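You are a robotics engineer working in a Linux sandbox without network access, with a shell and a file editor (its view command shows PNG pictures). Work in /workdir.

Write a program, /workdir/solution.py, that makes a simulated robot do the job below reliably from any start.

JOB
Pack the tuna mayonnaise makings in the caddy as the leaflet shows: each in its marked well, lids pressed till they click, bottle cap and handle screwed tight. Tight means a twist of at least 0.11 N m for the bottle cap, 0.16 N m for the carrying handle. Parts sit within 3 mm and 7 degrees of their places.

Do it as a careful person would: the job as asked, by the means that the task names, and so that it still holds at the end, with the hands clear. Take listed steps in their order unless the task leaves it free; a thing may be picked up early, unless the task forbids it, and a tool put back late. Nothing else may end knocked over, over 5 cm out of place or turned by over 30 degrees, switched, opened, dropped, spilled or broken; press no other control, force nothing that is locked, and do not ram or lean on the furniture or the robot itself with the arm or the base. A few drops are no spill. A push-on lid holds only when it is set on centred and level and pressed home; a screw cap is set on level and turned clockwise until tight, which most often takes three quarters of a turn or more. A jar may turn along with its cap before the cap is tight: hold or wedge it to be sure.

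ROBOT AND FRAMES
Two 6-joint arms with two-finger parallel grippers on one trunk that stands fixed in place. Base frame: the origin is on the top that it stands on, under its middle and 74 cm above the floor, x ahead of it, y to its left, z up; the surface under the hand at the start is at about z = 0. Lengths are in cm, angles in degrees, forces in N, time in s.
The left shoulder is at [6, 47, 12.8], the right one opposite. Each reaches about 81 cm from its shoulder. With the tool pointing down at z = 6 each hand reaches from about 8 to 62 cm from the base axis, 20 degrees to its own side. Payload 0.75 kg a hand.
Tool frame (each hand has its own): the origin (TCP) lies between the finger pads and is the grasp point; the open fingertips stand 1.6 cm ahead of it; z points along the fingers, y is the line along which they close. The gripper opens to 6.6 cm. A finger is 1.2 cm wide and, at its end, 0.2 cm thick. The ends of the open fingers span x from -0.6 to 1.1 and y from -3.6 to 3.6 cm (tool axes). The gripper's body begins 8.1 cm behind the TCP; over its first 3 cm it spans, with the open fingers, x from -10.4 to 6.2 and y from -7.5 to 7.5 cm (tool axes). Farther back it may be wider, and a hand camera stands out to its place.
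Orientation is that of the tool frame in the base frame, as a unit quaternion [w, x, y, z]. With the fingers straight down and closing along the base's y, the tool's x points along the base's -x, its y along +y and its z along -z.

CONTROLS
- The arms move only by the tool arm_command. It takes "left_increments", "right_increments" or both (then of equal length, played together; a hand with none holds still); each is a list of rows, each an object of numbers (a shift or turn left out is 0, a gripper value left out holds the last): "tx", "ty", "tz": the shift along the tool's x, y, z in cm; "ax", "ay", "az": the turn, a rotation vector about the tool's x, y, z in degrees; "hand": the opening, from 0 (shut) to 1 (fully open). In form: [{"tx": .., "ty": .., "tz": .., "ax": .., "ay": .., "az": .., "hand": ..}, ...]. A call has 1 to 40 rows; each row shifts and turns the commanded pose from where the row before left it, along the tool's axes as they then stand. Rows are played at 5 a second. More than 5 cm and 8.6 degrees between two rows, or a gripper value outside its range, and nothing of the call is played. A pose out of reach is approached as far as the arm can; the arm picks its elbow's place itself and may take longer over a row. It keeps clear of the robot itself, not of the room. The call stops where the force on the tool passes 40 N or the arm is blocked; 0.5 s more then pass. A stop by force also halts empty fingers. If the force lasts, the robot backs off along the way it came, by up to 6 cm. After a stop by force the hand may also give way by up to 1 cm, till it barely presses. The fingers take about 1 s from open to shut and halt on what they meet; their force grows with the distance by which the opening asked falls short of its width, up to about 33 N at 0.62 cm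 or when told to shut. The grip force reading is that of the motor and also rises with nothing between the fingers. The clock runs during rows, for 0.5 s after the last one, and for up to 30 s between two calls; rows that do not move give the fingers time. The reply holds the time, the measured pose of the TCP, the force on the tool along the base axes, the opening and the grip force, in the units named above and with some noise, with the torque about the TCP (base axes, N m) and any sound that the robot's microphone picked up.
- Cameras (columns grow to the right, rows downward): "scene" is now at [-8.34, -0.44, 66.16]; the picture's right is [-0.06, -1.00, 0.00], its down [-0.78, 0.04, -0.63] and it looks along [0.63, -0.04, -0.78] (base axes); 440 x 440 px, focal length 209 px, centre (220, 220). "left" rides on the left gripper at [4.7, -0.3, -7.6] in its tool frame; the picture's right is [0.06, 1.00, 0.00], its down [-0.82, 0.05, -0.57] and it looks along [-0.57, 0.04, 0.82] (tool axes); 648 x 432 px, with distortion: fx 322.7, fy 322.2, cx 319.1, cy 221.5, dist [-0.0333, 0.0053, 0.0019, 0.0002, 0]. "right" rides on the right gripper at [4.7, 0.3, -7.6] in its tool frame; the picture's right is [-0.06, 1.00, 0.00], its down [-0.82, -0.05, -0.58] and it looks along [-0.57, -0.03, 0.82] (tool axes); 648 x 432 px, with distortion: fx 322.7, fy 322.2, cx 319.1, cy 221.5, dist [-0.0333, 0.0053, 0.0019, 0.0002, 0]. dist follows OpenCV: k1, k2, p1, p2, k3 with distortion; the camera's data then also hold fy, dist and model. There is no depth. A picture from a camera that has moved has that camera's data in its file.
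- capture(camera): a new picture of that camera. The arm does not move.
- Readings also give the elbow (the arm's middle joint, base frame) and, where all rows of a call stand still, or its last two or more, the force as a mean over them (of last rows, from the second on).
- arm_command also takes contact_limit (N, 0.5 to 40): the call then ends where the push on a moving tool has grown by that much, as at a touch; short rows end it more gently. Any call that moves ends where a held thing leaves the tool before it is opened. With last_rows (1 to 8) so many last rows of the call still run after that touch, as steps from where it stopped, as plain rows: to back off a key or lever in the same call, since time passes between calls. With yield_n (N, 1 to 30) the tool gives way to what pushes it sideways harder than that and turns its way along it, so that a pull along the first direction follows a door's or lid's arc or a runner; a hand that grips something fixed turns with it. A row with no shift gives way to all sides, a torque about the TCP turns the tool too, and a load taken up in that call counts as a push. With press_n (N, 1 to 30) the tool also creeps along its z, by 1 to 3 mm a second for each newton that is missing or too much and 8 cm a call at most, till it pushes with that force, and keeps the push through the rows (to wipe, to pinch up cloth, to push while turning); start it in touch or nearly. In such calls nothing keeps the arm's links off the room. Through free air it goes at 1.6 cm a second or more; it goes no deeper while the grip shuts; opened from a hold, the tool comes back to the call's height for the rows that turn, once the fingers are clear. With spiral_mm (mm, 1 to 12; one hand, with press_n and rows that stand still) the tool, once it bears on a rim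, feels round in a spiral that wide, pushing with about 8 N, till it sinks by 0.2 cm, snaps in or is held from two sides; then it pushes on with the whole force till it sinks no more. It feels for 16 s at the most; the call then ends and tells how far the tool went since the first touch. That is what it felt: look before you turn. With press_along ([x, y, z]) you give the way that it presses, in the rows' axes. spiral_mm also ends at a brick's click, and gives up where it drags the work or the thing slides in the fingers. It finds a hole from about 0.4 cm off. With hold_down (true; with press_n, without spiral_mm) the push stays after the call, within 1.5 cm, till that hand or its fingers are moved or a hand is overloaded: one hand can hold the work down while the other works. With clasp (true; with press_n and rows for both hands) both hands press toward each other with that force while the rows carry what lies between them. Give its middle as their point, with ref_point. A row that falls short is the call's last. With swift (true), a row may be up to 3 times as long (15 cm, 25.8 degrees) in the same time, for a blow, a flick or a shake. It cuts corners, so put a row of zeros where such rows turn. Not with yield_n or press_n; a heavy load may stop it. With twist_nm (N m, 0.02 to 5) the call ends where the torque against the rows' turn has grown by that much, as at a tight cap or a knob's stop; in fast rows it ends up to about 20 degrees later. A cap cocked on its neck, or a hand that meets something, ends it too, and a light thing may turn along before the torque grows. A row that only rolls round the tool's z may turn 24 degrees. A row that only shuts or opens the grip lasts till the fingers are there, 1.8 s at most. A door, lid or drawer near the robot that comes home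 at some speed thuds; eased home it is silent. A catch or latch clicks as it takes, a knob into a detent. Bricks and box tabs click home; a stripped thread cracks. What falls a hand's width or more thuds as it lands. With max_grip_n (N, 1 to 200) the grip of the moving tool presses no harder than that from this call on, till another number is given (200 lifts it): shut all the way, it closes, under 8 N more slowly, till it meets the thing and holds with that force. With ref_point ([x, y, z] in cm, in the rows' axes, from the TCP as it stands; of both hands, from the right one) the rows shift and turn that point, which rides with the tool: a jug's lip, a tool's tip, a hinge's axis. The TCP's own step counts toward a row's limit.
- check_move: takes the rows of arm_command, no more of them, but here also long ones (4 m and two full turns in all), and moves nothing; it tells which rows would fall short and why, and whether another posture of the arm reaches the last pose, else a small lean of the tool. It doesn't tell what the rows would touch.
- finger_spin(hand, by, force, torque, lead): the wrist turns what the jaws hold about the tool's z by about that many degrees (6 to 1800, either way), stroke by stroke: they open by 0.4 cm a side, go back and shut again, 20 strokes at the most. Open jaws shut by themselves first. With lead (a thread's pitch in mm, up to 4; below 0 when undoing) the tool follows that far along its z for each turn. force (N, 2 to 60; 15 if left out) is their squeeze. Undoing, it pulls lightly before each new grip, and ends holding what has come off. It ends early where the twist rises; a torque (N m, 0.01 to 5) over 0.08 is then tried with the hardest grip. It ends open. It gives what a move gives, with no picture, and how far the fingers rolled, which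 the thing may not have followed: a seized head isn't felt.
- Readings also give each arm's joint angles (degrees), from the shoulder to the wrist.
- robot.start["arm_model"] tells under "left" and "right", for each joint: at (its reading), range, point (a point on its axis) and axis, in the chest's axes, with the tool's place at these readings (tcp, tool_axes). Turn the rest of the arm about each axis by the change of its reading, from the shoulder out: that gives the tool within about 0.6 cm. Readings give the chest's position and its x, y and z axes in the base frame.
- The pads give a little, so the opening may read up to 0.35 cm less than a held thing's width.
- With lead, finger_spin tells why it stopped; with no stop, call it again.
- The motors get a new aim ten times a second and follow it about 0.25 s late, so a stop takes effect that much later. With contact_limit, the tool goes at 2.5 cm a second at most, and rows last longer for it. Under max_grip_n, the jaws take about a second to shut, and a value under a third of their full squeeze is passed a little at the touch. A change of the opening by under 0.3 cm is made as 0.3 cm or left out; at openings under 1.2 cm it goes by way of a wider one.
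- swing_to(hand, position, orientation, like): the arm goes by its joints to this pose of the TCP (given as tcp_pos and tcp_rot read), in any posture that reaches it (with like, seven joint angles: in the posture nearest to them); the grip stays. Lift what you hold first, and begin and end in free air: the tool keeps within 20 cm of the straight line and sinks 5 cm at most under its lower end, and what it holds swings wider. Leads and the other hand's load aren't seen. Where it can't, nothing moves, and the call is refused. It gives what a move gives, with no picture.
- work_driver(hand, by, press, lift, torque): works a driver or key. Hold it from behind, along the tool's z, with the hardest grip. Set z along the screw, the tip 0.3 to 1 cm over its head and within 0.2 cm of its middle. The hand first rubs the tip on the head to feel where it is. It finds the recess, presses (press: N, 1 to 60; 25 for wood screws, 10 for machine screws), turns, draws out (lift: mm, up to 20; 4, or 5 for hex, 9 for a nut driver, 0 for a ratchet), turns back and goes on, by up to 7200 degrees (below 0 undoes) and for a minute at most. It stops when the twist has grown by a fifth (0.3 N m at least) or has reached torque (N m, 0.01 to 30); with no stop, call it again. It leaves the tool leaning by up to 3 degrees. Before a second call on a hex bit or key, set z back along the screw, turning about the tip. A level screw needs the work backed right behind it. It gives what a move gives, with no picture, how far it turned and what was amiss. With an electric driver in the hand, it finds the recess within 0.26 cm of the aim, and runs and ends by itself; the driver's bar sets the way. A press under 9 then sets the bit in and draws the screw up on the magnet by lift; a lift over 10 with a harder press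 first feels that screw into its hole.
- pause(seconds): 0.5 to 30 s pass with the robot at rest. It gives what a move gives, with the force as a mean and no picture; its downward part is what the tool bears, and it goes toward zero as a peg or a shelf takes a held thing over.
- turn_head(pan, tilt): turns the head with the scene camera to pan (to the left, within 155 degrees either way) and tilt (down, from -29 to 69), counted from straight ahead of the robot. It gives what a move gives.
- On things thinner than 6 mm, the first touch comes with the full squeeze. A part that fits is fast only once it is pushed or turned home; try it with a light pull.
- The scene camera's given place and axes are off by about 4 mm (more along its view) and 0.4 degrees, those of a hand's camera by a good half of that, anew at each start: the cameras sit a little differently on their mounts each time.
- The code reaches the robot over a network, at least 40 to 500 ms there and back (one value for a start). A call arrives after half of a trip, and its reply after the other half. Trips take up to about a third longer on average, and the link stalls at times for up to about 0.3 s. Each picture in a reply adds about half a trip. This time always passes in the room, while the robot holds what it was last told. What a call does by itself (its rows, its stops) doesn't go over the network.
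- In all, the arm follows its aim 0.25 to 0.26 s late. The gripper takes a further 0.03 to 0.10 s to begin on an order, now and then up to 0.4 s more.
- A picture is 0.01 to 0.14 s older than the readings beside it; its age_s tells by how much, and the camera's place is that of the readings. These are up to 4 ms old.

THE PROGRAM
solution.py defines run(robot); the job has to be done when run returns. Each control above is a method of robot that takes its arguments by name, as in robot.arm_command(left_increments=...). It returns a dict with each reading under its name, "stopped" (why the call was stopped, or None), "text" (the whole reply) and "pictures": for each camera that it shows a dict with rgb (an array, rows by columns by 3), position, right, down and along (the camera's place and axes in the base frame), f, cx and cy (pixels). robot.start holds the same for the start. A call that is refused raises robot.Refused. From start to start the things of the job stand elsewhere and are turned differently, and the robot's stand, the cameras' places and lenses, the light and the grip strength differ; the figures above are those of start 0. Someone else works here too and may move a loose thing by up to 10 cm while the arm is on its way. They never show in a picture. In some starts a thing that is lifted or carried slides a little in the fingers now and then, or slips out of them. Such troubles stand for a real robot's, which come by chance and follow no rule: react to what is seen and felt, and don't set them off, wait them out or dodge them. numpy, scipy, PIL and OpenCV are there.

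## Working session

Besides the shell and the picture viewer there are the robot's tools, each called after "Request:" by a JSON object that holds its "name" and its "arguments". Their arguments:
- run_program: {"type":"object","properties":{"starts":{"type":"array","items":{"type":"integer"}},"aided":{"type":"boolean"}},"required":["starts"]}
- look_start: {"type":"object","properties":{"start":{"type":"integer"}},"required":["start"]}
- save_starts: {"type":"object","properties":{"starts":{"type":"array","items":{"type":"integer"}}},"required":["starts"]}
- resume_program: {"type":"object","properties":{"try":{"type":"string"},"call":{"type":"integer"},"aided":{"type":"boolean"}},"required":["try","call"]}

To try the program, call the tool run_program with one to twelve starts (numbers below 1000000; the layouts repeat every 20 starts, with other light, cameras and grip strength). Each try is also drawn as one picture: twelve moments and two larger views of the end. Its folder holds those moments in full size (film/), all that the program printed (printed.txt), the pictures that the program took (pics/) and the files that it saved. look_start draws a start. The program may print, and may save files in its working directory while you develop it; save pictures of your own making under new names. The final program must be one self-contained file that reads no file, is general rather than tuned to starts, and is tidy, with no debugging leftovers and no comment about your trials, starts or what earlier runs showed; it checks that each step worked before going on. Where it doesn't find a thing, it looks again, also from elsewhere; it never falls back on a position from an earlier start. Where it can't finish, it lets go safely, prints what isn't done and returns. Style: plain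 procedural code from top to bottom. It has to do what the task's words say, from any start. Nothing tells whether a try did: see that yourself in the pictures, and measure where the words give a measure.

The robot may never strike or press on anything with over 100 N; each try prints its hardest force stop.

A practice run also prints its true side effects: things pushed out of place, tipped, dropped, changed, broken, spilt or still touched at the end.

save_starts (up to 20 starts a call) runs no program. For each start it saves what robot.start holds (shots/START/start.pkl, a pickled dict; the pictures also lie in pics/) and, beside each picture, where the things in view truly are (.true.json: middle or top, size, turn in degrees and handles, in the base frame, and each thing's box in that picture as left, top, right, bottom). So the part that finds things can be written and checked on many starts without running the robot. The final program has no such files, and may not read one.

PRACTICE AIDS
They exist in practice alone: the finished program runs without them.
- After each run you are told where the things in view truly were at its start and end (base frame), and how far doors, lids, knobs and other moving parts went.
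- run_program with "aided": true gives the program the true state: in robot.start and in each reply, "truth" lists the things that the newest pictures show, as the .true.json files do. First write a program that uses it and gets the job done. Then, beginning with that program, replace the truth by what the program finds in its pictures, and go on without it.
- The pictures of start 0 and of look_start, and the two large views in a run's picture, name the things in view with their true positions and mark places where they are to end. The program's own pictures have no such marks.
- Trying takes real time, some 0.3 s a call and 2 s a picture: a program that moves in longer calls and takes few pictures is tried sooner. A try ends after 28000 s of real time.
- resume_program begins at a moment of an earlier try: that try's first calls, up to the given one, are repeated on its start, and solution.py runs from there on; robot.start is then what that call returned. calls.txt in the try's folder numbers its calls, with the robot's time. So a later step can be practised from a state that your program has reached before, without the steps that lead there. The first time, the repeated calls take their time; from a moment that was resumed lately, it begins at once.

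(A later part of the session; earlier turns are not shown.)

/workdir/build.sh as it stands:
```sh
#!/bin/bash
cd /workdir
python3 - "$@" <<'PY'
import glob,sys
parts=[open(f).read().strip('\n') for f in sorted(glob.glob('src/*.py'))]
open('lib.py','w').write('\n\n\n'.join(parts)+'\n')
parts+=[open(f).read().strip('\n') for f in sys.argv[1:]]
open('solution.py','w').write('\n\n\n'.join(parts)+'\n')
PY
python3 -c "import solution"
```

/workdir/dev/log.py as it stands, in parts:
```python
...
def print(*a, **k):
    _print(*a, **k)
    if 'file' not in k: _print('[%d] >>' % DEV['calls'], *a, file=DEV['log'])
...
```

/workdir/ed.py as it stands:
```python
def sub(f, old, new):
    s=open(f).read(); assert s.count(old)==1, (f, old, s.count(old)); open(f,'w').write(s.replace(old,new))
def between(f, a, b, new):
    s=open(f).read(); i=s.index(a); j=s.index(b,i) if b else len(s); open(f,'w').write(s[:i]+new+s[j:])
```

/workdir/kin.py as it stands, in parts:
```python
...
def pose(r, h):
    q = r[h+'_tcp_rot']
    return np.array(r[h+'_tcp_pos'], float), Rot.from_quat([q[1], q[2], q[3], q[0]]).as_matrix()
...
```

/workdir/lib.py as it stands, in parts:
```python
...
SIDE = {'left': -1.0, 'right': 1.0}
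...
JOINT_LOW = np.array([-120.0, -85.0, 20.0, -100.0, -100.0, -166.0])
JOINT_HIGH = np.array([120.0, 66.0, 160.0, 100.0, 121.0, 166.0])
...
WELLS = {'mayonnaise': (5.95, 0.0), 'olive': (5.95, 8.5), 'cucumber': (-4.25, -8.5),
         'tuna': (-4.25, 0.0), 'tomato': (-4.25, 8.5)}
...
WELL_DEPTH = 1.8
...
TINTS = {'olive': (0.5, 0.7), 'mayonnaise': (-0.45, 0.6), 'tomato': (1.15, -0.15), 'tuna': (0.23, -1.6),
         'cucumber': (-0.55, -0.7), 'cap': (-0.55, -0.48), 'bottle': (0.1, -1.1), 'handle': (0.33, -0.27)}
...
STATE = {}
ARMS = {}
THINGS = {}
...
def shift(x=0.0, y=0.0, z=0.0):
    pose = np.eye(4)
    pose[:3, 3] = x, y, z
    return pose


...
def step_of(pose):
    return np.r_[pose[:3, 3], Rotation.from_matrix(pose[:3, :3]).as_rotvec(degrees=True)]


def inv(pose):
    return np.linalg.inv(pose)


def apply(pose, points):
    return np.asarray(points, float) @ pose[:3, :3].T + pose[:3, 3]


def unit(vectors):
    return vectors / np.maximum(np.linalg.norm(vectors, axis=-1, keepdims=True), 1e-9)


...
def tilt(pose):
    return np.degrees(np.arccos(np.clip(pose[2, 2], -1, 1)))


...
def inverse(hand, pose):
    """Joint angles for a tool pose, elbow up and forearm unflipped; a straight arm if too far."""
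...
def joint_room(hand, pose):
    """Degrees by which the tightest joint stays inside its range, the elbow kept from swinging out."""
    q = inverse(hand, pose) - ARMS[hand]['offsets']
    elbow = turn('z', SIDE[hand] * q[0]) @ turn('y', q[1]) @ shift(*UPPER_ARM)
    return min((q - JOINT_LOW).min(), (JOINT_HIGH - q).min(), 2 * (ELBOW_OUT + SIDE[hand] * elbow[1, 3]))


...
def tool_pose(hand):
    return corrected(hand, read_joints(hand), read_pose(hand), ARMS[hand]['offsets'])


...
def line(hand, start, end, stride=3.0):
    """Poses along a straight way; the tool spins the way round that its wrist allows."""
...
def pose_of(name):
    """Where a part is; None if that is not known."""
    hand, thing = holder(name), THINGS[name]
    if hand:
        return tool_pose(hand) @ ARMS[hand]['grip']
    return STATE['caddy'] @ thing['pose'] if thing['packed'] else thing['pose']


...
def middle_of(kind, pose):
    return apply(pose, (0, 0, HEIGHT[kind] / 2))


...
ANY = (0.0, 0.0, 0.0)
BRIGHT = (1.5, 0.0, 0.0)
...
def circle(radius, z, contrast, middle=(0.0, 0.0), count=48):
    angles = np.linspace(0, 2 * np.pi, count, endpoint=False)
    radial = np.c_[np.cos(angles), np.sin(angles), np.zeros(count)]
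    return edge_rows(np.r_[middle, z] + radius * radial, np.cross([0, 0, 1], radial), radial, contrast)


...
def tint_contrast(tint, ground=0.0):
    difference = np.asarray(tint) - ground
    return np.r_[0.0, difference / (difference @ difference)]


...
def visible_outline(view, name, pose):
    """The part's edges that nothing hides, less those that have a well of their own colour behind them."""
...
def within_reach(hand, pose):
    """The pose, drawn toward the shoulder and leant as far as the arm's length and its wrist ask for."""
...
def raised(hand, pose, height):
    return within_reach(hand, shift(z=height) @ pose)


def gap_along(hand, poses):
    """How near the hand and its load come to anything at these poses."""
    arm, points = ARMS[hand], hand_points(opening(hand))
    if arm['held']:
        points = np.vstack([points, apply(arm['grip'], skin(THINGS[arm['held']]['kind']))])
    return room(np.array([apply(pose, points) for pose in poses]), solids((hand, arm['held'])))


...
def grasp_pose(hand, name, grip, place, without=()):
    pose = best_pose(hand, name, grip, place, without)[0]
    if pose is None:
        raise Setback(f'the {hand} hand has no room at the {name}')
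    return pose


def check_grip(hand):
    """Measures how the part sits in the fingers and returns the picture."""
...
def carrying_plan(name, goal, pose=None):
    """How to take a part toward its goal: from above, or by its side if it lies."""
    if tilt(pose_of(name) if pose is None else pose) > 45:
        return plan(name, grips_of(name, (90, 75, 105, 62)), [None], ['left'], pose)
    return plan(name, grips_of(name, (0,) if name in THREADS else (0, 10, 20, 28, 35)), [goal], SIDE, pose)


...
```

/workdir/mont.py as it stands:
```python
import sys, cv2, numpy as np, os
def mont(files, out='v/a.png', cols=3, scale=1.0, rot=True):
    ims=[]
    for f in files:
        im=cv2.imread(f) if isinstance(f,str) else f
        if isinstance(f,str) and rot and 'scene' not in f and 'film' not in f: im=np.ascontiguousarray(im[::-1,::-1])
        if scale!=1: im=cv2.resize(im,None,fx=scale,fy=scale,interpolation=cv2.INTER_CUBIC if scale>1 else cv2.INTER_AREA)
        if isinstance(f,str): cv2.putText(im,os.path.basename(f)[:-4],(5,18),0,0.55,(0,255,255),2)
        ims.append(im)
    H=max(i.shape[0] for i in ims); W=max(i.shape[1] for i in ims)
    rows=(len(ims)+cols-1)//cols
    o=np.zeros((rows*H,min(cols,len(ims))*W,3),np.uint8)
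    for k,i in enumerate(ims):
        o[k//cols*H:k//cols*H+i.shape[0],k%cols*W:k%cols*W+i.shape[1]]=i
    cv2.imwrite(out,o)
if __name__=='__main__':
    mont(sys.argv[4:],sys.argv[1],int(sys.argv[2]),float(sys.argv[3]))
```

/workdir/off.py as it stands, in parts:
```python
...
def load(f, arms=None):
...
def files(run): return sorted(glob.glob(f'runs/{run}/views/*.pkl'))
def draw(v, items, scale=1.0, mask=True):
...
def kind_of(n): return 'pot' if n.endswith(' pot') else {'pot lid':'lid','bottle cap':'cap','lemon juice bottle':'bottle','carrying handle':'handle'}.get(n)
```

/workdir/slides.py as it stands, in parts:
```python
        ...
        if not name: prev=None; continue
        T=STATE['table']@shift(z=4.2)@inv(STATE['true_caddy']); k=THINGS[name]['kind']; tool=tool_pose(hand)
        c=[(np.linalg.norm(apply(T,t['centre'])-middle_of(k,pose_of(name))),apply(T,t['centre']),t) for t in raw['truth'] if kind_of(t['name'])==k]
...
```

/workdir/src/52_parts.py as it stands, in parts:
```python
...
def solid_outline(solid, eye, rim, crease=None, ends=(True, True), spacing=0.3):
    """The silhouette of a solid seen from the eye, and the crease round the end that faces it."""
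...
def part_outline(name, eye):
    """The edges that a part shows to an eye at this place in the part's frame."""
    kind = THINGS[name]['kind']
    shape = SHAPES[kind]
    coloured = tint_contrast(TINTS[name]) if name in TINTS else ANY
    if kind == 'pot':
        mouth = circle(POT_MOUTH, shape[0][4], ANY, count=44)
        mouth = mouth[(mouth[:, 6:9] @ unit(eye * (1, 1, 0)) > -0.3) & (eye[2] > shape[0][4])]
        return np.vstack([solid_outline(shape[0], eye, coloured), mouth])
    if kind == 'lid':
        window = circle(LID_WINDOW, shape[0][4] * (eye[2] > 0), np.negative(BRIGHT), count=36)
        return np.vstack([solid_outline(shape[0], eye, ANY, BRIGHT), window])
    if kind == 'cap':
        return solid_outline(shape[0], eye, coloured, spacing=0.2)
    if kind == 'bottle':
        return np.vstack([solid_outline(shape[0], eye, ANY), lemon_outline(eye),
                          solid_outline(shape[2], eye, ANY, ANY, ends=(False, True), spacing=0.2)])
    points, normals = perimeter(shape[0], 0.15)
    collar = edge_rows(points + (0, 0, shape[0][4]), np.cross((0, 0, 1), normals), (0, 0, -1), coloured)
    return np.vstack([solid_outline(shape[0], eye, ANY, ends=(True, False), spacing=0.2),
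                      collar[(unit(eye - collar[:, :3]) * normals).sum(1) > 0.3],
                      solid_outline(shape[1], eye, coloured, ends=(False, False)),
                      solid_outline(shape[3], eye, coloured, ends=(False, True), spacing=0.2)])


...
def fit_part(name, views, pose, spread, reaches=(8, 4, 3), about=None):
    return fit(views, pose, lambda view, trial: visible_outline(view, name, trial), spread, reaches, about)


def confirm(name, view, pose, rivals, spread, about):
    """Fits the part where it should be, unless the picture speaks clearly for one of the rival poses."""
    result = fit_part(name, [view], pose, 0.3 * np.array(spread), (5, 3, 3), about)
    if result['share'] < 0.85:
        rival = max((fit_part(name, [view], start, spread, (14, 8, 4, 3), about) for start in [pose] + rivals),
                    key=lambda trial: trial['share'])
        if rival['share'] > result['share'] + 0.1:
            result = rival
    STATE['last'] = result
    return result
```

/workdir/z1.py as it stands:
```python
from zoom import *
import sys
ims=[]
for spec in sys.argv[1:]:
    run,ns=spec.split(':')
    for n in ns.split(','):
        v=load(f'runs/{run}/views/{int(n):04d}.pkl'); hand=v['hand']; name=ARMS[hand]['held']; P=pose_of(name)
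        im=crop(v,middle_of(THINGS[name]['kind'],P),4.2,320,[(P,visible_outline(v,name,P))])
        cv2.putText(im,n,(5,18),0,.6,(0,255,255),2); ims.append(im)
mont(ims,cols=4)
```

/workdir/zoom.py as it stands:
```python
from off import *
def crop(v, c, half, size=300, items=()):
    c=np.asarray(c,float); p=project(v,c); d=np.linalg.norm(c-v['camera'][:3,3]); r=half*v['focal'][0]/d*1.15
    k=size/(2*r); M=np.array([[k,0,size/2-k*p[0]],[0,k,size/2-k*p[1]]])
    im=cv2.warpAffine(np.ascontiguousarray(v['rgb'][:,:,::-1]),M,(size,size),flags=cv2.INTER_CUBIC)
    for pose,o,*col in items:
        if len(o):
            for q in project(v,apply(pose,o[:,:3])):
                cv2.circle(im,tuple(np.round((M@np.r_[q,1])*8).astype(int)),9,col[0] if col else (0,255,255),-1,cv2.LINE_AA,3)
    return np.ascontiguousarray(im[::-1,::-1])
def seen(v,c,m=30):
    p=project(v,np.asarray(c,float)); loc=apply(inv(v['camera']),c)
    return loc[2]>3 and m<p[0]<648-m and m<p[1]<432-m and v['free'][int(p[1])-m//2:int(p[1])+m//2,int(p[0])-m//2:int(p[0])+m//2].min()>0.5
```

```bash
cd /workdir && export OMP_NUM_THREADS=1 && cat > ev5.py <<'E'
"""replays check_grip on saved in-hand views: ev5.py 'glob' [kinds]"""
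import sys
from off import *
import lib
kinds=sys.argv[2].split(',') if len(sys.argv)>2 else None
stats={}
for d in sorted(sum((glob.glob(f'runs/{g}') for g in sys.argv[1].split(',')),[])):
    for f in files(d[5:]):
        raw=pickle.load(open(f,'rb')); hand=raw['camera']
        if hand not in SIDE or not raw['truth'] or not raw['arms'][hand]['held']: continue
        name=raw['arms'][hand]['held']; k=raw['things'][name]['kind']
        if kinds and k not in kinds: continue
        v=load(f); lib.photograph=lambda h: v
        T=STATE['table']@shift(z=4.2)@inv(STATE['true_caddy'])
        c=[(np.linalg.norm(apply(T,t['centre'])-middle_of(k,pose_of(name))),apply(T,t['centre']),t) for t in raw['truth'] if kind_of(t['name'])==k]
        if not c: continue
        _,c,t=min(c,key=lambda e:e[0]); before=pose_of(name)
        try: check_grip(hand)
        except Setback as s: print(f,s); continue
        P=pose_of(name); r=STATE['last']; e=middle_of(k,P)-c; dt=tilt(P)-t['tilt']; moved=step_of(inv(before)@P)
        stats.setdefault(k,[]).append(np.r_[np.abs(e),abs(dt),r['share']])
        if abs(dt)>3.5 or abs(e[2])>0.35 or np.linalg.norm(moved[3:])>5 or abs(middle_of(k,P)[2]-middle_of(k,before)[2])>0.3:
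            print(f[5:-4].replace('/views/',':'),hand,name,'%d/%.2f'%(r['agree'],r['share']),'err',e,'tilt %.1f true %d before %.1f'%(tilt(P),t['tilt'],tilt(before)),'dz %.2f'%(middle_of(k,P)[2]-middle_of(k,before)[2]))
for k,s in stats.items(): s=np.array(s); print(k,len(s),'median',np.median(s,0),'p95',np.percentile(s,95,0),'min share %.2f'%s[:,4].min())
E
time python3 ev5.py '021_*,025_*'
```

```text
021_start3:0135 left mayonnaise 43/0.77 err [-0.01  0.13 -0.06] tilt 8.3 true 9 before 0.6 dz -0.21
021_start3:0189 left cucumber 43/0.84 err [ 0.04  0.01 -0.  ] tilt 2.7 true 1 before 1.3 dz -0.34
021_start3:0245 right tuna 19/0.50 err [-0.37 -0.56  0.64] tilt 5.5 true 0 before 5.7 dz 0.00
021_start3:0247 right tuna 35/0.57 err [ 0.02 -0.08 -0.03] tilt 4.1 true 5 before 0.6 dz -0.35
021_start3:0272 right tuna 22/0.55 err [-0.33 -0.21  0.26] tilt 19.8 true 23 before 6.0 dz 0.20
021_start3:0274 right tuna 21/0.51 err [-0.24  0.02  0.25] tilt 0.5 true 10 before 0.5 dz 0.00
021_start3:0276 right tuna 19/0.59 err [-0.43 -0.28  0.23] tilt 0.4 true 15 before 0.2 dz -0.11
021_start7:0109 right olive 58/0.81 err [ 0.43  0.12 -0.35] tilt 1.5 true 1 before 1.2 dz -0.41
021_start7:0185 right tuna 26/0.53 err [-0.13 -0.19 -0.06] tilt 7.6 true 12 before 0.1 dz -0.19
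021_start7:0548 right handle 24/0.86 err [0.33 0.79 0.39] tilt 13.0 true 1 before 1.2 dz 0.53
025_start20:0469 right handle 36/0.97 err [ 0.13  0.11 -0.29] tilt 89.9 true 89 before 91.5 dz -0.70
025_start20:0471 right handle 26/0.68 err [-0.06 -0.05 -0.15] tilt 97.9 true 85 before 86.0 dz -0.18
025_start23:0558 right handle 22/0.85 err [-0.    1.04  0.42] tilt 14.0 true 0 before 0.3 dz 0.49
025_start23:0560 right handle 18/0.75 err [0.15 1.19 0.34] tilt 0.6 true 15 before 0.6 dz 0.02
025_start23:0582 left handle 26/0.65 err [-0.14 -0.6   0.15] tilt 12.9 true 0 before 0.2 dz 0.00
025_start25:0283 right lid 5 72/0.71 err [ 0.05 -0.01  0.07] tilt 1.4 true 1 before 1.5 dz -0.45
025_start32:0405 right lid 4 80/0.82 err [0.11 0.07 0.08] tilt 25.1 true 25 before 10.0 dz 0.27
025_start32:0463 right cap 31/0.94 err [-0.1  -0.13  0.35] tilt 13.8 true 1 before 0.5 dz 0.25
025_start32:0546 right handle 22/0.88 err [0.46 0.8  0.32] tilt 12.2 true 1 before 0.8 dz 0.47
025_start32:0548 right handle 55/0.76 err [-0.01 -0.06  0.06] tilt 13.2 true 13 before 0.6 dz -0.08
025_start32:0595 right handle 42/0.74 err [ 0.13 -0.01  0.41] tilt 83.9 true 85 before 86.6 dz 0.42
025_start32:0597 right handle 41/0.73 err [ 0.09 -0.09  0.36] tilt 86.7 true 88 before 86.9 dz 0.00
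025_start32:0630 right handle 25/0.96 err [0.12 0.95 0.43] tilt 11.6 true 1 before 1.4 dz 0.45
025_start32:0632 right handle 25/0.96 err [0.14 0.88 0.1 ] tilt 1.3 true 14 before 1.3 dz -0.00
025_start32:0656 left handle 31/0.72 err [ 0.13 -0.39  0.  ] tilt 12.6 true 1 before 0.2 dz 0.15
025_start35:0250 left tomato 31/0.72 err [-0.05  0.06  0.05] tilt 1.4 true 1 before 1.4 dz -0.39
025_start35:0492 right cap 29/0.94 err [-0.03 -0.05 -0.06] tilt 14.6 true 24 before 0.7 dz 0.01
025_start35:0494 right cap 24/0.83 err [-0.21 -0.25  0.26] tilt 10.3 true 9 before 0.2 dz 0.36
pot 125 median [0.05 0.06 0.1  0.49 0.81] p95 [0.3  0.21 0.26 2.33 0.94] min share 0.50
lid 102 median [0.06 0.04 0.05 0.34 0.82] p95 [0.25 0.14 0.13 0.77 0.92] min share 0.58
bottle 17 median [0.03 0.06 0.11 0.26 0.64] p95 [0.31 0.2  0.2  0.67 0.74] min share 0.55
cap 21 median [0.11 0.1  0.05 0.39 0.94] p95 [0.25 0.25 0.26 9.41 1.  ] min share 0.83
handle 39 median [0.06 0.11 0.14 0.96 0.73] p95 [ 0.26  0.96  0.41 13.04  0.96] min share 0.59
real	0m43.728s
user	0m42.642s
sys	0m0.395s
```

```bash
cd /workdir && export OMP_NUM_THREADS=1 && python3 - <<'E'
from zoom import *
ims=[]
for r,n,h in (('025_start23',582,7),('025_start32',656,7),('025_start20',471,7),('025_start20',469,7),('025_start32',595,7),('025_start20',513,5)):
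    v=load(f'runs/{r}/views/{n:04d}.pkl'); P=pose_of('handle'); ims.append(draw(v,[(P,visible_outline(v,'handle',P))]))
mont(ims,cols=2)
E
```

```text
(no output)
```

View /workdir/v/a.png

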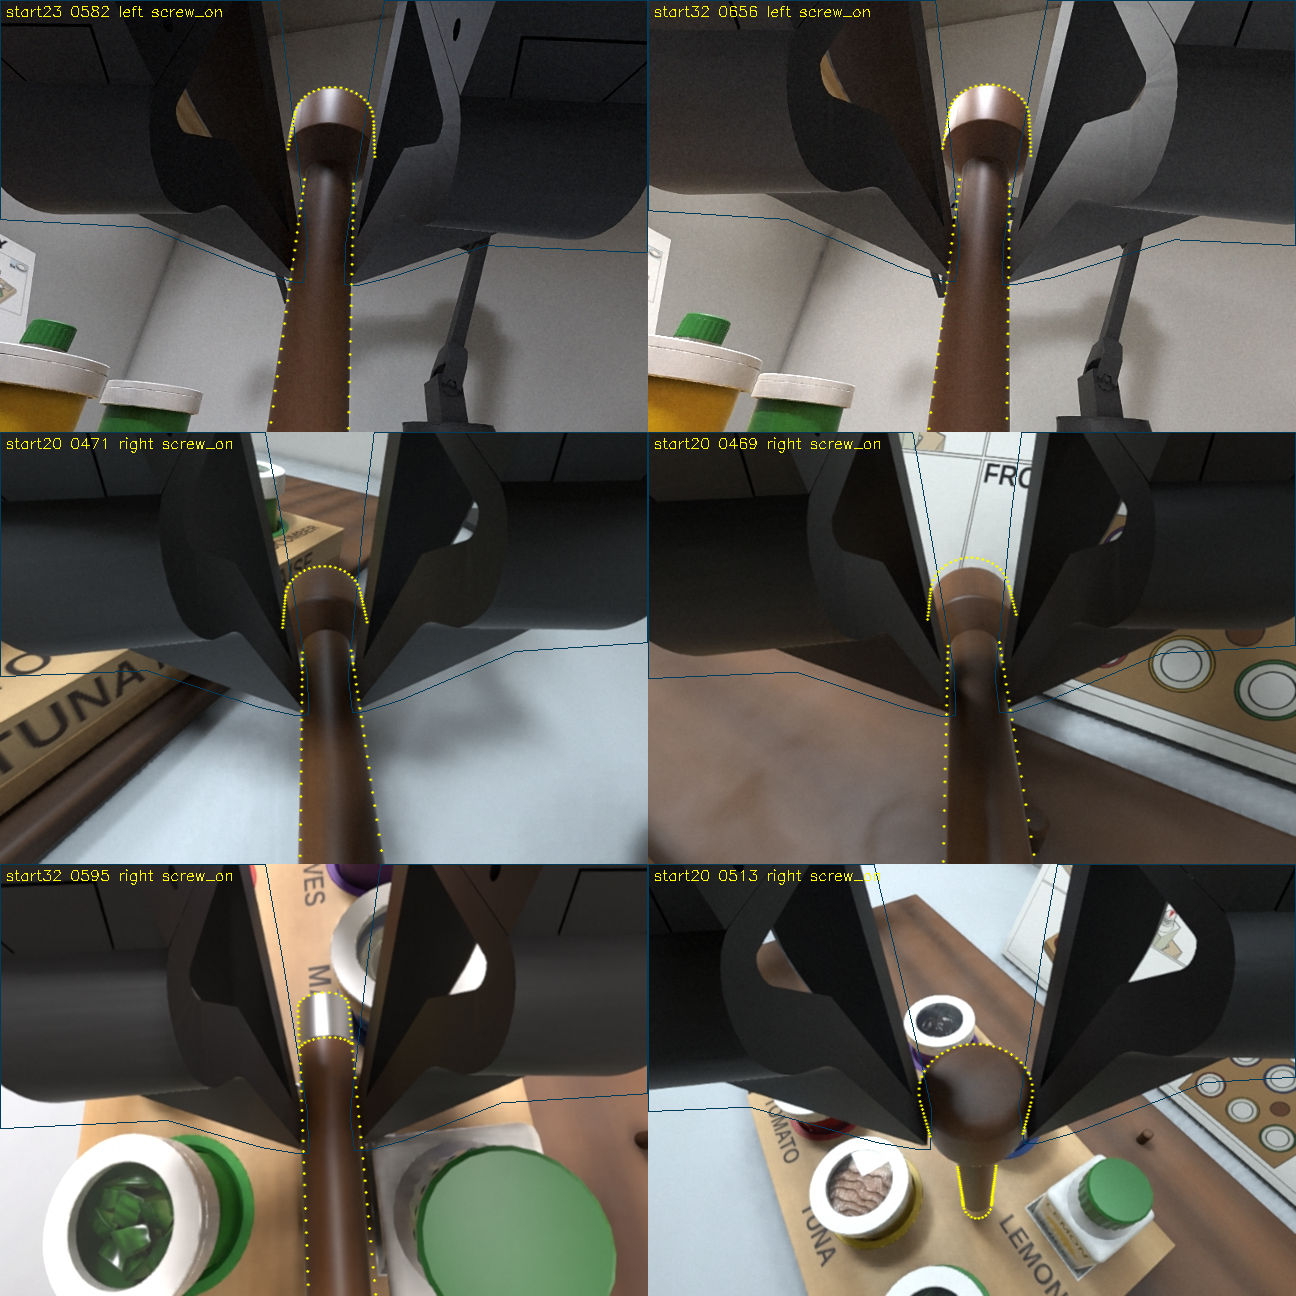

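```bash
cd /workdir && export OMP_NUM_THREADS=1 && python3 - <<'E'
from ed import *
between('src/52_parts.py','def confirm(',None,'''def confirm(name, view, pose, rivals, spread, about):
    """Fits the part where it should be, unless the picture speaks clearly for one of the rival poses."""
    result = fit_part(name, [view], pose, 0.3 * np.array(spread), (5, 3, 3), about)

    def merit(trial):
        turned = np.linalg.norm(step_of(inv(pose) @ trial['pose'])[3:])
        doubt = (trial is not result) * (2 + result['agree'] * (0.1 + 0.02 * turned))
        return trial['agree'] * (1.5 - 0.5 / max(trial['share'], 0.05)) - doubt

    trials = [fit_part(name, [view], start, spread, (14, 8, 4, 3), about)
              for start in [pose] + rivals if result['share'] < 0.85]
    STATE['last'] = max([result] + trials, key=merit)
    return max([result] + trials, key=merit)
''')
sub('src/52_parts.py',"return solid_outline(shape[0], eye, coloured, spacing=0.2)","return solid_outline(shape[0], eye, coloured, BRIGHT, spacing=0.2)")
E
./build.sh dev/log.py; time python3 ev5.py '021_*,025_*'; python3 z1.py 025_start35:477,479,492,494 025_start32:461,463 025_start20:425 025_start23:481
```

```text
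021_start3:0135 left mayonnaise 43/0.77 err [-0.01  0.13 -0.06] tilt 8.3 true 9 before 0.6 dz -0.21
021_start3:0189 left cucumber 43/0.84 err [ 0.04  0.01 -0.  ] tilt 2.7 true 1 before 1.3 dz -0.34
021_start3:0245 right tuna 19/0.50 err [-0.37 -0.56  0.64] tilt 5.5 true 0 before 5.7 dz 0.00
021_start3:0247 right tuna 35/0.57 err [ 0.02 -0.08 -0.03] tilt 4.1 true 5 before 0.6 dz -0.35
021_start3:0272 right tuna 22/0.55 err [-0.27 -0.17  0.01] tilt 19.6 true 23 before 6.0 dz -0.05
021_start3:0274 right tuna 25/0.61 err [-0.27  0.05  0.26] tilt 2.0 true 10 before 0.5 dz 0.02
021_start3:0276 right tuna 19/0.59 err [-0.43 -0.28  0.23] tilt 0.4 true 15 before 0.2 dz -0.11
021_start7:0109 right olive 58/0.81 err [ 0.43  0.12 -0.35] tilt 1.5 true 1 before 1.2 dz -0.41
021_start7:0185 right tuna 26/0.53 err [-0.13 -0.19 -0.06] tilt 7.6 true 12 before 0.1 dz -0.19
025_start20:0469 right handle 36/0.97 err [ 0.13  0.11 -0.29] tilt 89.9 true 89 before 91.5 dz -0.70
025_start23:0560 right handle 43/0.61 err [-0.02  0.17  0.27] tilt 12.8 true 15 before 0.6 dz -0.06
025_start25:0283 right lid 5 72/0.71 err [ 0.05 -0.01  0.07] tilt 1.4 true 1 before 1.5 dz -0.45
025_start32:0405 right lid 4 80/0.82 err [0.11 0.07 0.08] tilt 25.1 true 25 before 10.0 dz 0.27
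025_start32:0463 right cap 29/0.71 err [-0.08 -0.11  0.31] tilt 12.5 true 1 before 0.5 dz 0.20
025_start32:0548 right handle 55/0.76 err [-0.01 -0.06  0.06] tilt 13.2 true 13 before 0.6 dz -0.08
025_start32:0595 right handle 42/0.74 err [ 0.13 -0.01  0.41] tilt 83.9 true 85 before 86.6 dz 0.42
025_start32:0597 right handle 52/0.81 err [ 0.06  0.13 -0.2 ] tilt 88.9 true 88 before 86.9 dz -0.57
025_start32:0632 right handle 25/0.96 err [0.14 0.88 0.1 ] tilt 1.3 true 14 before 1.3 dz -0.00
025_start35:0250 left tomato 31/0.72 err [-0.05  0.06  0.05] tilt 1.4 true 1 before 1.4 dz -0.39
025_start35:0492 right cap 27/0.66 err [-0.03 -0.06 -0.04] tilt 15.2 true 24 before 0.7 dz 0.03
025_start35:0494 right cap 30/0.75 err [-0.09 -0.12  0.03] tilt 4.2 true 9 before 0.2 dz 0.13
025_start39:0160 right olive 51/0.69 err [-0.13  0.06 -1.07] tilt 0.4 true 0 before 0.6 dz -0.88
pot 125 median [0.05 0.06 0.1  0.49 0.82] p95 [0.27 0.21 0.28 2.35 0.94] min share 0.50
lid 102 median [0.06 0.04 0.05 0.34 0.82] p95 [0.25 0.14 0.13 0.8  0.92] min share 0.58
bottle 17 median [0.05 0.06 0.12 0.36 0.68] p95 [0.31 0.2  0.27 0.71 0.78] min share 0.55
cap 21 median [0.09 0.06 0.04 0.47 0.71] p95 [0.26 0.2  0.1  8.84 0.82] min share 0.66
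handle 39 median [0.04 0.09 0.12 0.71 0.71] p95 [0.21 0.25 0.27 2.17 0.93] min share 0.54
real	0m48.357s
user	0m46.981s
sys	0m0.303s
```

View /workdir/v/a.png

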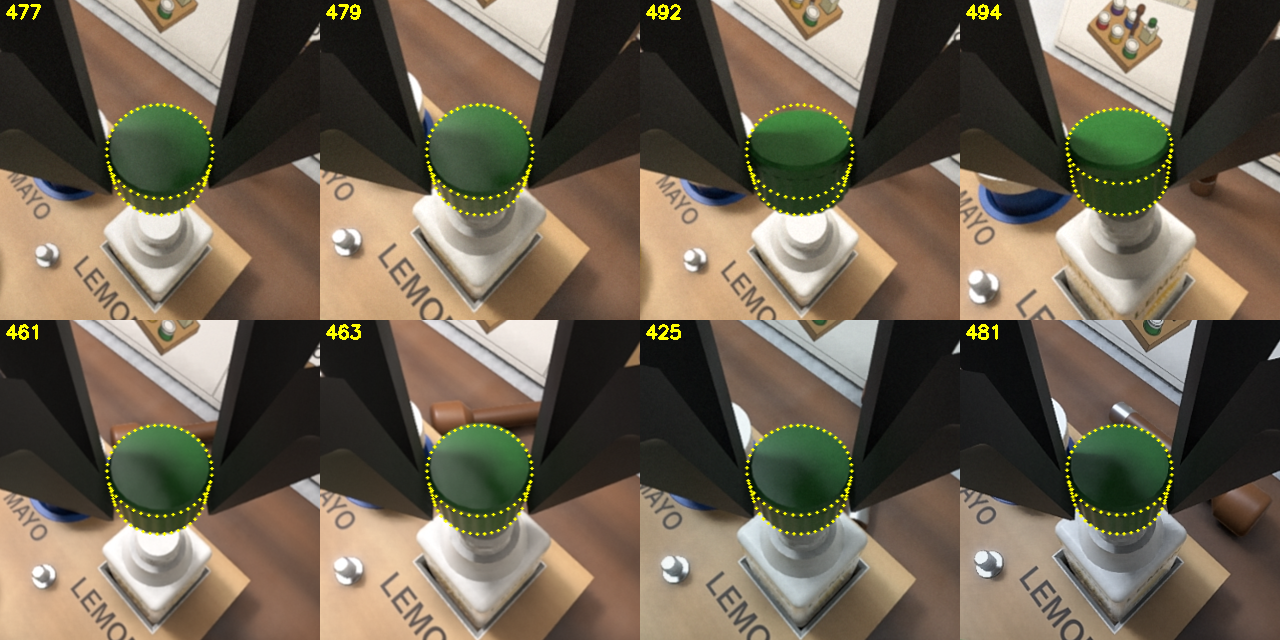

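```bash
cd /workdir && export OMP_NUM_THREADS=1 && python3 - <<'E'
from zoom import *
ims=[]
for r,n in (('025_start35',471),('025_start35',475),('025_start35',494),('025_start20',457),('025_start23',473),('025_start20',417)):
    v=load(f'runs/{r}/views/{n:04d}.pkl'); P=pose_of('cap'); im=crop(v,middle_of('cap',P),1.9,420)
    im=np.clip((im/255.)**0.6*300,0,255).astype(np.uint8); ims.append(im)
mont(ims,cols=3)
E
```

```text
(no output)
```

View /workdir/v/a.png

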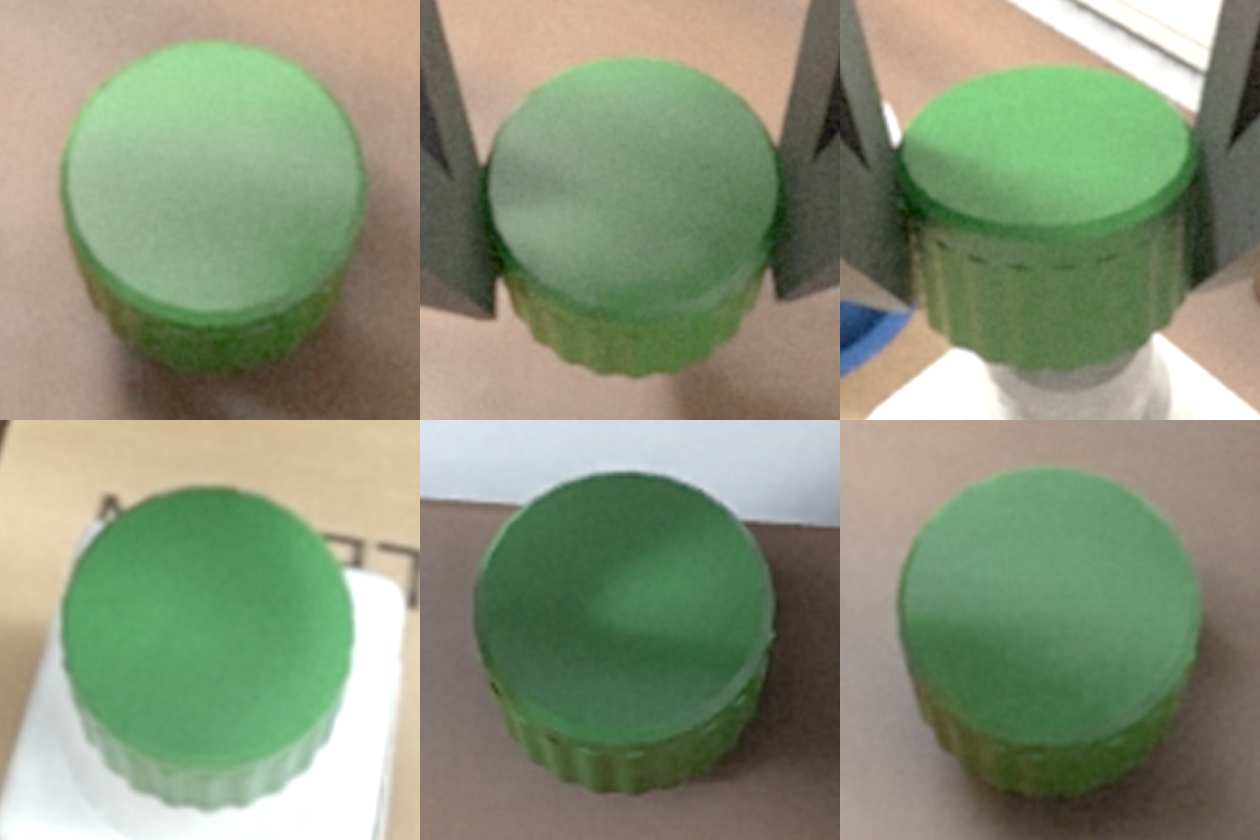

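```bash
cd /workdir && export OMP_NUM_THREADS=1 && cat > ev6.py <<'E'
from off import *
import lib, itertools, copy
data=[]
for d in sorted(glob.glob('runs/021_*')+glob.glob('runs/025_*')):
    for f in files(d[5:]):
        raw=pickle.load(open(f,'rb')); hand=raw['camera']
        if hand in SIDE and raw['truth'] and raw['arms'][hand]['held']=='cap': data.append(f)
orig=lib.part_outline
def variant(r,z,con,low):
    def po(name,eye):
        if name!='cap': return orig(name,eye)
        s=(1.47,1.47,1.47,low,1.61)
        o=solid_outline(s,eye,tint_contrast(TINTS['cap']),spacing=0.2)
        if r:
            c=circle(r,z,con,count=44); c=c[c[:,6:9]@unit(eye*(1,1,0))>0.3]; o=np.vstack([o,c])
        return o
    return po
for r,z,con,low in [(0,0,ANY,.22),(1.47,1.61,ANY,.22),(1.42,1.65,ANY,.22),(1.37,1.7,ANY,.22),(1.37,1.7,BRIGHT,.22),(1.42,1.65,BRIGHT,.22),(1.42,1.65,ANY,.1)]:
    lib.part_outline=variant(r,z,con,low); out=[]
    for f in data:
        v=load(f); lib.photograph=lambda h: v
        t=[t for t in v['truth'] if t['name']=='bottle cap'][0]
        check_grip(v['hand']); P=pose_of('cap'); out.append((tilt(P)-t['tilt'],STATE['last']['share']))
    out=np.array(out); print(r,z,con,low,'share %.2f'%np.median(out[:,1]),np.round(out[:,0]).astype(int))
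E
python3 ev6.py
```

```text
0 0 (0.0, 0.0, 0.0) 0.22 share 0.94 [ 0  0  0  0  1  0  0  0 -1  0  0  0  0 -1  0 -9 -9 -2  0  0 -1]
1.47 1.61 (0.0, 0.0, 0.0) 0.22 share 0.90 [ 1  1  2  0  1  0  0  1  1  0  0 -1  1  0  0 -7 -6 -2  2  1  1]
1.42 1.65 (0.0, 0.0, 0.0) 0.22 share 0.91 [ 1 -1  0  0  1  0  0  0 -1  4  0  0  0 -1  1 -9 -9 -1  0  0 -1]
1.37 1.7 (0.0, 0.0, 0.0) 0.22 share 0.90 [  3   1   2   2   1   2   2   2   2   0   0   3   1   0   1 -11  -2  -2   2   1   1]
1.37 1.7 (1.5, 0.0, 0.0) 0.22 share 0.81 [ 1  1  1  2  1  0  0  1 -1  0  0 -1  0  0  0 -9  2 -1  1  1  1]
1.42 1.65 (1.5, 0.0, 0.0) 0.22 share 0.73 [ 0  0  0  0  1  0  0  0  2  0  2  1  0  3  3 -7 -7 -2  0  3 -1]
1.42 1.65 (0.0, 0.0, 0.0) 0.1 share 0.90 [ 2  0  1  1  3  1  0  0  0  3  1  1  1 -1  1 -6 -1 -2  1  1  0]
```

```bash
cd /workdir && export OMP_NUM_THREADS=1 && python3 - <<'E'
from ed import *
sub('src/52_parts.py',"return solid_outline(shape[0], eye, coloured, BRIGHT, spacing=0.2)","return solid_outline(shape[0], eye, coloured, spacing=0.2)")
E
./build.sh dev/log.py; python3 - <<'E'
from zoom import *
import lib
ims=[]
for r,n in (('025_start39',160),('021_start7',109),('025_start35',250),('021_start3',135)):
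    v=load(f'runs/{r}/views/{n:04d}.pkl'); hand=v['hand']; name=ARMS[hand]['held']; P0=pose_of(name)
    lib.photograph=lambda h: v
    o=lib.fit_part
    def fp(*a):
        res=o(*a); print('   %d/%.2f'%(res['agree'],res['share']),step_of(inv(P0)@res['pose'])); return res
    lib.fit_part=fp; print(r,n); check_grip(hand); lib.fit_part=o
    P=pose_of(name)
    ims.append(crop(v,middle_of('pot',P0),5,420,[(P0,visible_outline(v,name,P0))]))
    ims.append(crop(v,middle_of('pot',P0),5,420,[(P,visible_outline(v,name,P))]))
mont(ims[::2]+ims[1::2],cols=4,scale=0.8)
E
```

```text
025_start39 160
   39/0.59 [ 0.09  0.02 -0.04  0.02 -0.08  0.  ]
   48/0.71 [ 0.15  0.   -0.11 -0.03 -0.37  0.  ]
   13/0.28 [  0.74   0.14   0.14   2.6  -14.32   0.02]
   48/0.71 [ 0.15  0.   -0.11 -0.03 -0.37  0.  ]
   31/0.48 [-0.01 -0.04 -0.22 -1.33  6.95 -0.  ]
   10/0.21 [  0.8    0.18  -0.31   2.56 -14.08   0.02]
   51/0.69 [ 0.2   0.   -0.88  0.12 -0.94 -0.  ]
   12/0.16 [-0.47 -0.07 -1.07 -2.15 11.71 -0.  ]
021_start7 109
   30/0.43 [ 0.03 -0.01 -0.07  0.04 -0.34  0.  ]
   58/0.81 [ 0.15  0.04 -0.41 -0.09  0.31  0.01]
   48/0.67 [ 0.19  0.05 -0.34  0.08 -0.57 -0.  ]
   58/0.81 [ 0.15  0.04 -0.41 -0.09  0.31  0.01]
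   39/0.57 [-0.03 -0.02 -0.33 -1.36  7.24  0.04]
   39/0.54 [ 0.17  0.03 -0.26  0.62 -3.59 -0.01]
   53/0.74 [ 0.15  0.03 -0.43 -0.12  0.41  0.01]
   40/0.56 [ 0.05  0.   -0.47 -0.96  5.54  0.  ]
025_start35 250
   13/0.31 [ 0.01  0.   -0.   -0.01 -0.02  0.  ]
   31/0.72 [-0.07 -0.   -0.39  0.05  0.38 -0.  ]
   18/0.51 [  0.69  -0.31  -0.51  -4.15 -11.26   0.03]
   31/0.72 [-0.07 -0.   -0.39  0.05  0.38 -0.  ]
   21/0.45 [-0.49  0.2  -0.37  4.74 12.9  -0.03]
   20/0.56 [  0.9   -0.37  -0.7   -4.34 -11.72   0.03]
   31/0.70 [-0.04 -0.01 -0.41  0.04  0.23 -0.  ]
   21/0.45 [-0.37  0.08 -0.45  3.03  8.42 -0.02]
021_start3 135
   9/0.17 [-0.    0.   -0.   -0.05 -0.15 -0.  ]
   43/0.77 [ 1.01 -0.35 -0.2  -2.7  -7.23 -0.06]
   35/0.62 [  1.07  -0.38  -0.17  -3.81 -10.42  -0.09]
   43/0.77 [ 1.01 -0.35 -0.2  -2.7  -7.23 -0.06]
   6/0.11 [-0.71  0.23  0.29  4.17 11.46  0.11]
   18/0.28 [  1.23  -0.45  -0.69  -5.04 -13.75  -0.12]
   36/0.63 [ 1.06 -0.38 -0.19 -3.51 -9.88 -0.08]
   5/0.08 [-0.3   0.07 -0.5   4.69 12.85  0.11]
```

View /workdir/v/a.png

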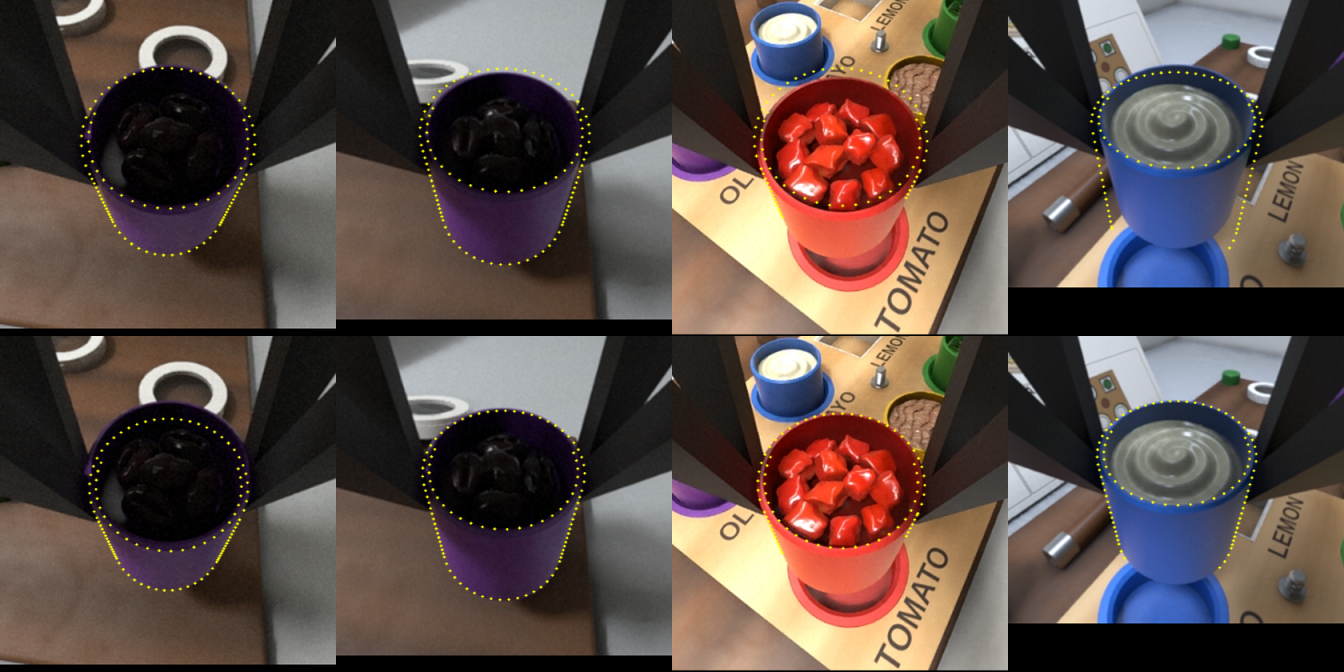

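```bash
cd /workdir && export OMP_NUM_THREADS=1 && python3 - <<'E'
from ed import *
sub('src/52_parts.py',"""        turned = np.linalg.norm(step_of(inv(pose) @ trial['pose'])[3:])
        doubt = (trial is not result) * (2 + result['agree'] * (0.1 + 0.02 * turned))
""","""        moved, turned = np.linalg.norm(step_of(inv(about) @ trial['pose'] @ inv(pose) @ about).reshape(2, 3), axis=1)
        doubt = (trial is not result) * (2 + result['agree'] * (0.05 + 0.25 * moved + 0.02 * turned))
""")
E
./build.sh dev/log.py; python3 ev5.py '021_*,025_*' | cut -c1-130; sed -n '/^\[17[0-9]\]/p' runs/025_start39/log.txt | head; ls runs/025_start39 runs/025_start39/views | tail -22
```

```text
021_start3:0135 left mayonnaise 43/0.77 err [-0.01  0.13 -0.06] tilt 8.3 true 9 before 0.6 dz -0.21
021_start3:0189 left cucumber 43/0.84 err [ 0.04  0.01 -0.  ] tilt 2.7 true 1 before 1.3 dz -0.34
021_start3:0245 right tuna 19/0.50 err [-0.37 -0.56  0.64] tilt 5.5 true 0 before 5.7 dz 0.00
021_start3:0247 right tuna 35/0.57 err [ 0.02 -0.08 -0.03] tilt 4.1 true 5 before 0.6 dz -0.35
021_start3:0272 right tuna 22/0.55 err [-0.27 -0.17  0.01] tilt 19.6 true 23 before 6.0 dz -0.05
021_start3:0274 right tuna 25/0.61 err [-0.27  0.05  0.26] tilt 2.0 true 10 before 0.5 dz 0.02
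021_start3:0276 right tuna 19/0.59 err [-0.43 -0.28  0.23] tilt 0.4 true 15 before 0.2 dz -0.11
021_start7:0109 right olive 58/0.81 err [ 0.43  0.12 -0.35] tilt 1.5 true 1 before 1.2 dz -0.41
021_start7:0185 right tuna 26/0.53 err [-0.13 -0.19 -0.06] tilt 7.6 true 12 before 0.1 dz -0.19
025_start20:0469 right handle 36/0.97 err [ 0.13  0.11 -0.29] tilt 89.9 true 89 before 91.5 dz -0.70
025_start23:0560 right handle 43/0.61 err [-0.02  0.17  0.27] tilt 12.8 true 15 before 0.6 dz -0.06
025_start25:0283 right lid 5 72/0.71 err [ 0.05 -0.01  0.07] tilt 1.4 true 1 before 1.5 dz -0.45
025_start32:0405 right lid 4 80/0.82 err [0.11 0.07 0.08] tilt 25.1 true 25 before 10.0 dz 0.27
025_start32:0548 right handle 55/0.76 err [-0.01 -0.06  0.06] tilt 13.2 true 13 before 0.6 dz -0.08
025_start32:0595 right handle 42/0.74 err [ 0.13 -0.01  0.41] tilt 83.9 true 85 before 86.6 dz 0.42
025_start32:0597 right handle 52/0.81 err [ 0.06  0.13 -0.2 ] tilt 88.9 true 88 before 86.9 dz -0.57
025_start32:0632 right handle 25/0.96 err [0.14 0.88 0.1 ] tilt 1.3 true 14 before 1.3 dz -0.00
025_start35:0250 left tomato 31/0.72 err [-0.05  0.06  0.05] tilt 1.4 true 1 before 1.4 dz -0.39
025_start35:0492 right cap 29/0.94 err [-0.03 -0.05 -0.06] tilt 14.6 true 24 before 0.7 dz 0.01
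025_start35:0494 right cap 21/0.68 err [-0.03 -0.04 -0.12] tilt 0.1 true 9 before 0.2 dz -0.01
pot 125 median [0.05 0.06 0.1  0.49 0.82] p95 [0.27 0.21 0.26 2.35 0.94] min share 0.50
lid 102 median [0.06 0.04 0.05 0.34 0.82] p95 [0.25 0.14 0.13 0.8  0.92] min share 0.58
bottle 17 median [0.05 0.06 0.12 0.31 0.68] p95 [0.31 0.2  0.24 0.71 0.78] min share 0.55
cap 21 median [0.09 0.05 0.05 0.29 0.94] p95 [0.25 0.21 0.17 8.86 1.  ] min share 0.68
handle 39 median [0.04 0.08 0.12 0.75 0.71] p95 [0.21 0.25 0.27 2.17 0.93] min share 0.54
[171] caddy 105/0.98/0.00 [ 0.08 -0.01  0.01 -0.   -0.01 -0.13]
[171] inspect 33/0.77/0.00 olive true [37.7, 0.4, 4.8] t0 | err [ 0.06 -0.09 -0.11] tilt 2.5 beside 0.27 above -0.12 lean 2.5
[171] == pack_in_well cucumber cpu 31 t 377
[171] pick left cucumber lean 28
[173] >> Setback: the left hand has no clear way.
[173] -- regroup
[174] pick left cucumber lean 28
[175] >> Setback: the left hand has no clear way.
[175] -- regroup
[176] pick left cucumber lean 28
0105.pkl
0107.pkl
0109.pkl
0111.pkl
0113.pkl
0115.pkl
0117.pkl
0119.pkl
0121.pkl
0123.pkl
0127.pkl
0133.pkl
0137.pkl
0139.pkl
0141.pkl
0148.pkl
0152.pkl
0156.pkl
0160.pkl
0162.pkl
0164.pkl
0171.pkl
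```

```bash
cd /workdir && export OMP_NUM_THREADS=1 && cat > d3.py <<'E'
from zoom import *
v=load('runs/025_start39/views/0171.pkl')
d=pickle.load(open('runs/025_start39/state_171.pkl','rb')); ARMS.update(d['arms']); THINGS.update(d['things']); STATE.update(d['state'])
hand,name='left','cucumber'
goal=(STATE['caddy']@shift(*WELLS[name],-WELL_DEPTH),())
c=carrying_plan(name,goal); print(c['hand'],c['ease'],180-tilt(c['grip']))
g=grasp_pose(hand,name,c['grip'],pose_of(name)); goal=raised(hand,g@shift(z=-6),1); start=tool_pose(hand)
print(step_of(start),inverse(hand,start),inverse(hand,g),inverse(hand,goal),joint_room(hand,goal))
print('ends',gap_along(hand,[start]),gap_along(hand,[goal]))
lowest=max(start[2,3],goal[2,3])
for level in np.arange(lowest,38,3):
    up, over = (raised(hand, pose, level - pose[2, 3]) for pose in (start, goal))
    legs = [[within_reach(hand, pose) for pose in line(hand, a, b, step)] for a, b, step in ((start, up, 1.5), (up, over, 2.2), (over, goal, 1.5))]
    print(level,[round(gap_along(hand,l),2) for l in legs],min(joint_room(hand,p) for p in legs[1]),inverse(hand,over))
print(JOINT_LOW,JOINT_HIGH,ARMS[hand]['offsets'],STATE['robot'] if 'robot' in STATE else '')
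E
python3 d3.py; python3 -c "
import pickle; d=pickle.load(open('shots/0/start.pkl','rb')); print(d['arm_model']['left']['range'])"
```

```text
left 6.952271982432388 28.0
[ 29.7   42.3   25.09  -0.19 179.73  -3.28] [  9.55 -22.56 108.2    2.02  93.76   9.82] [ 43.62 -14.53 146.48  -5.04  20.09   7.91] [ 44.2  -29.61 143.73  -3.26  37.9    6.27] -0.37578316516093224
ends 7.7817840576171875 4.895695209503174
25.087266192784764 [7.78, 8.95, 4.9] -4.0177431831550265 [ 44.2  -34.74 121.17  -2.2   65.57   4.6 ]
28.087266192784764 [7.78, 8.95, 4.9] -3.5659115099762033 [ 44.2  -34.1  115.01  -2.12  71.07   4.38]
31.087266192784764 [7.78, 8.96, 4.9] -2.745948674519159 [ 44.2  -32.93 108.45  -2.06  76.46   4.18]
34.08726619278477 [7.78, 8.96, 4.9] -1.5667611509454726 [ 44.2  -31.27 101.42  -2.02  81.83   3.98]
37.08726619278477 [7.78, 8.96, 4.9] -0.01502820164970764 [ 44.2  -29.11  93.83  -2.    87.26   3.79]
[-120.  -85.   20. -100. -100. -166.] [120.  66. 160. 100. 121. 166.] [-0.99 -0.35  0.09  1.28  3.62  1.54] 
[[-175.0, 175.0], [-104.0, 70.0], [0.0, 0.0], [2.0, 178.0], [-175.0, 175.0], [-105.0, 126.0], [-175.0, 175.0]]
```

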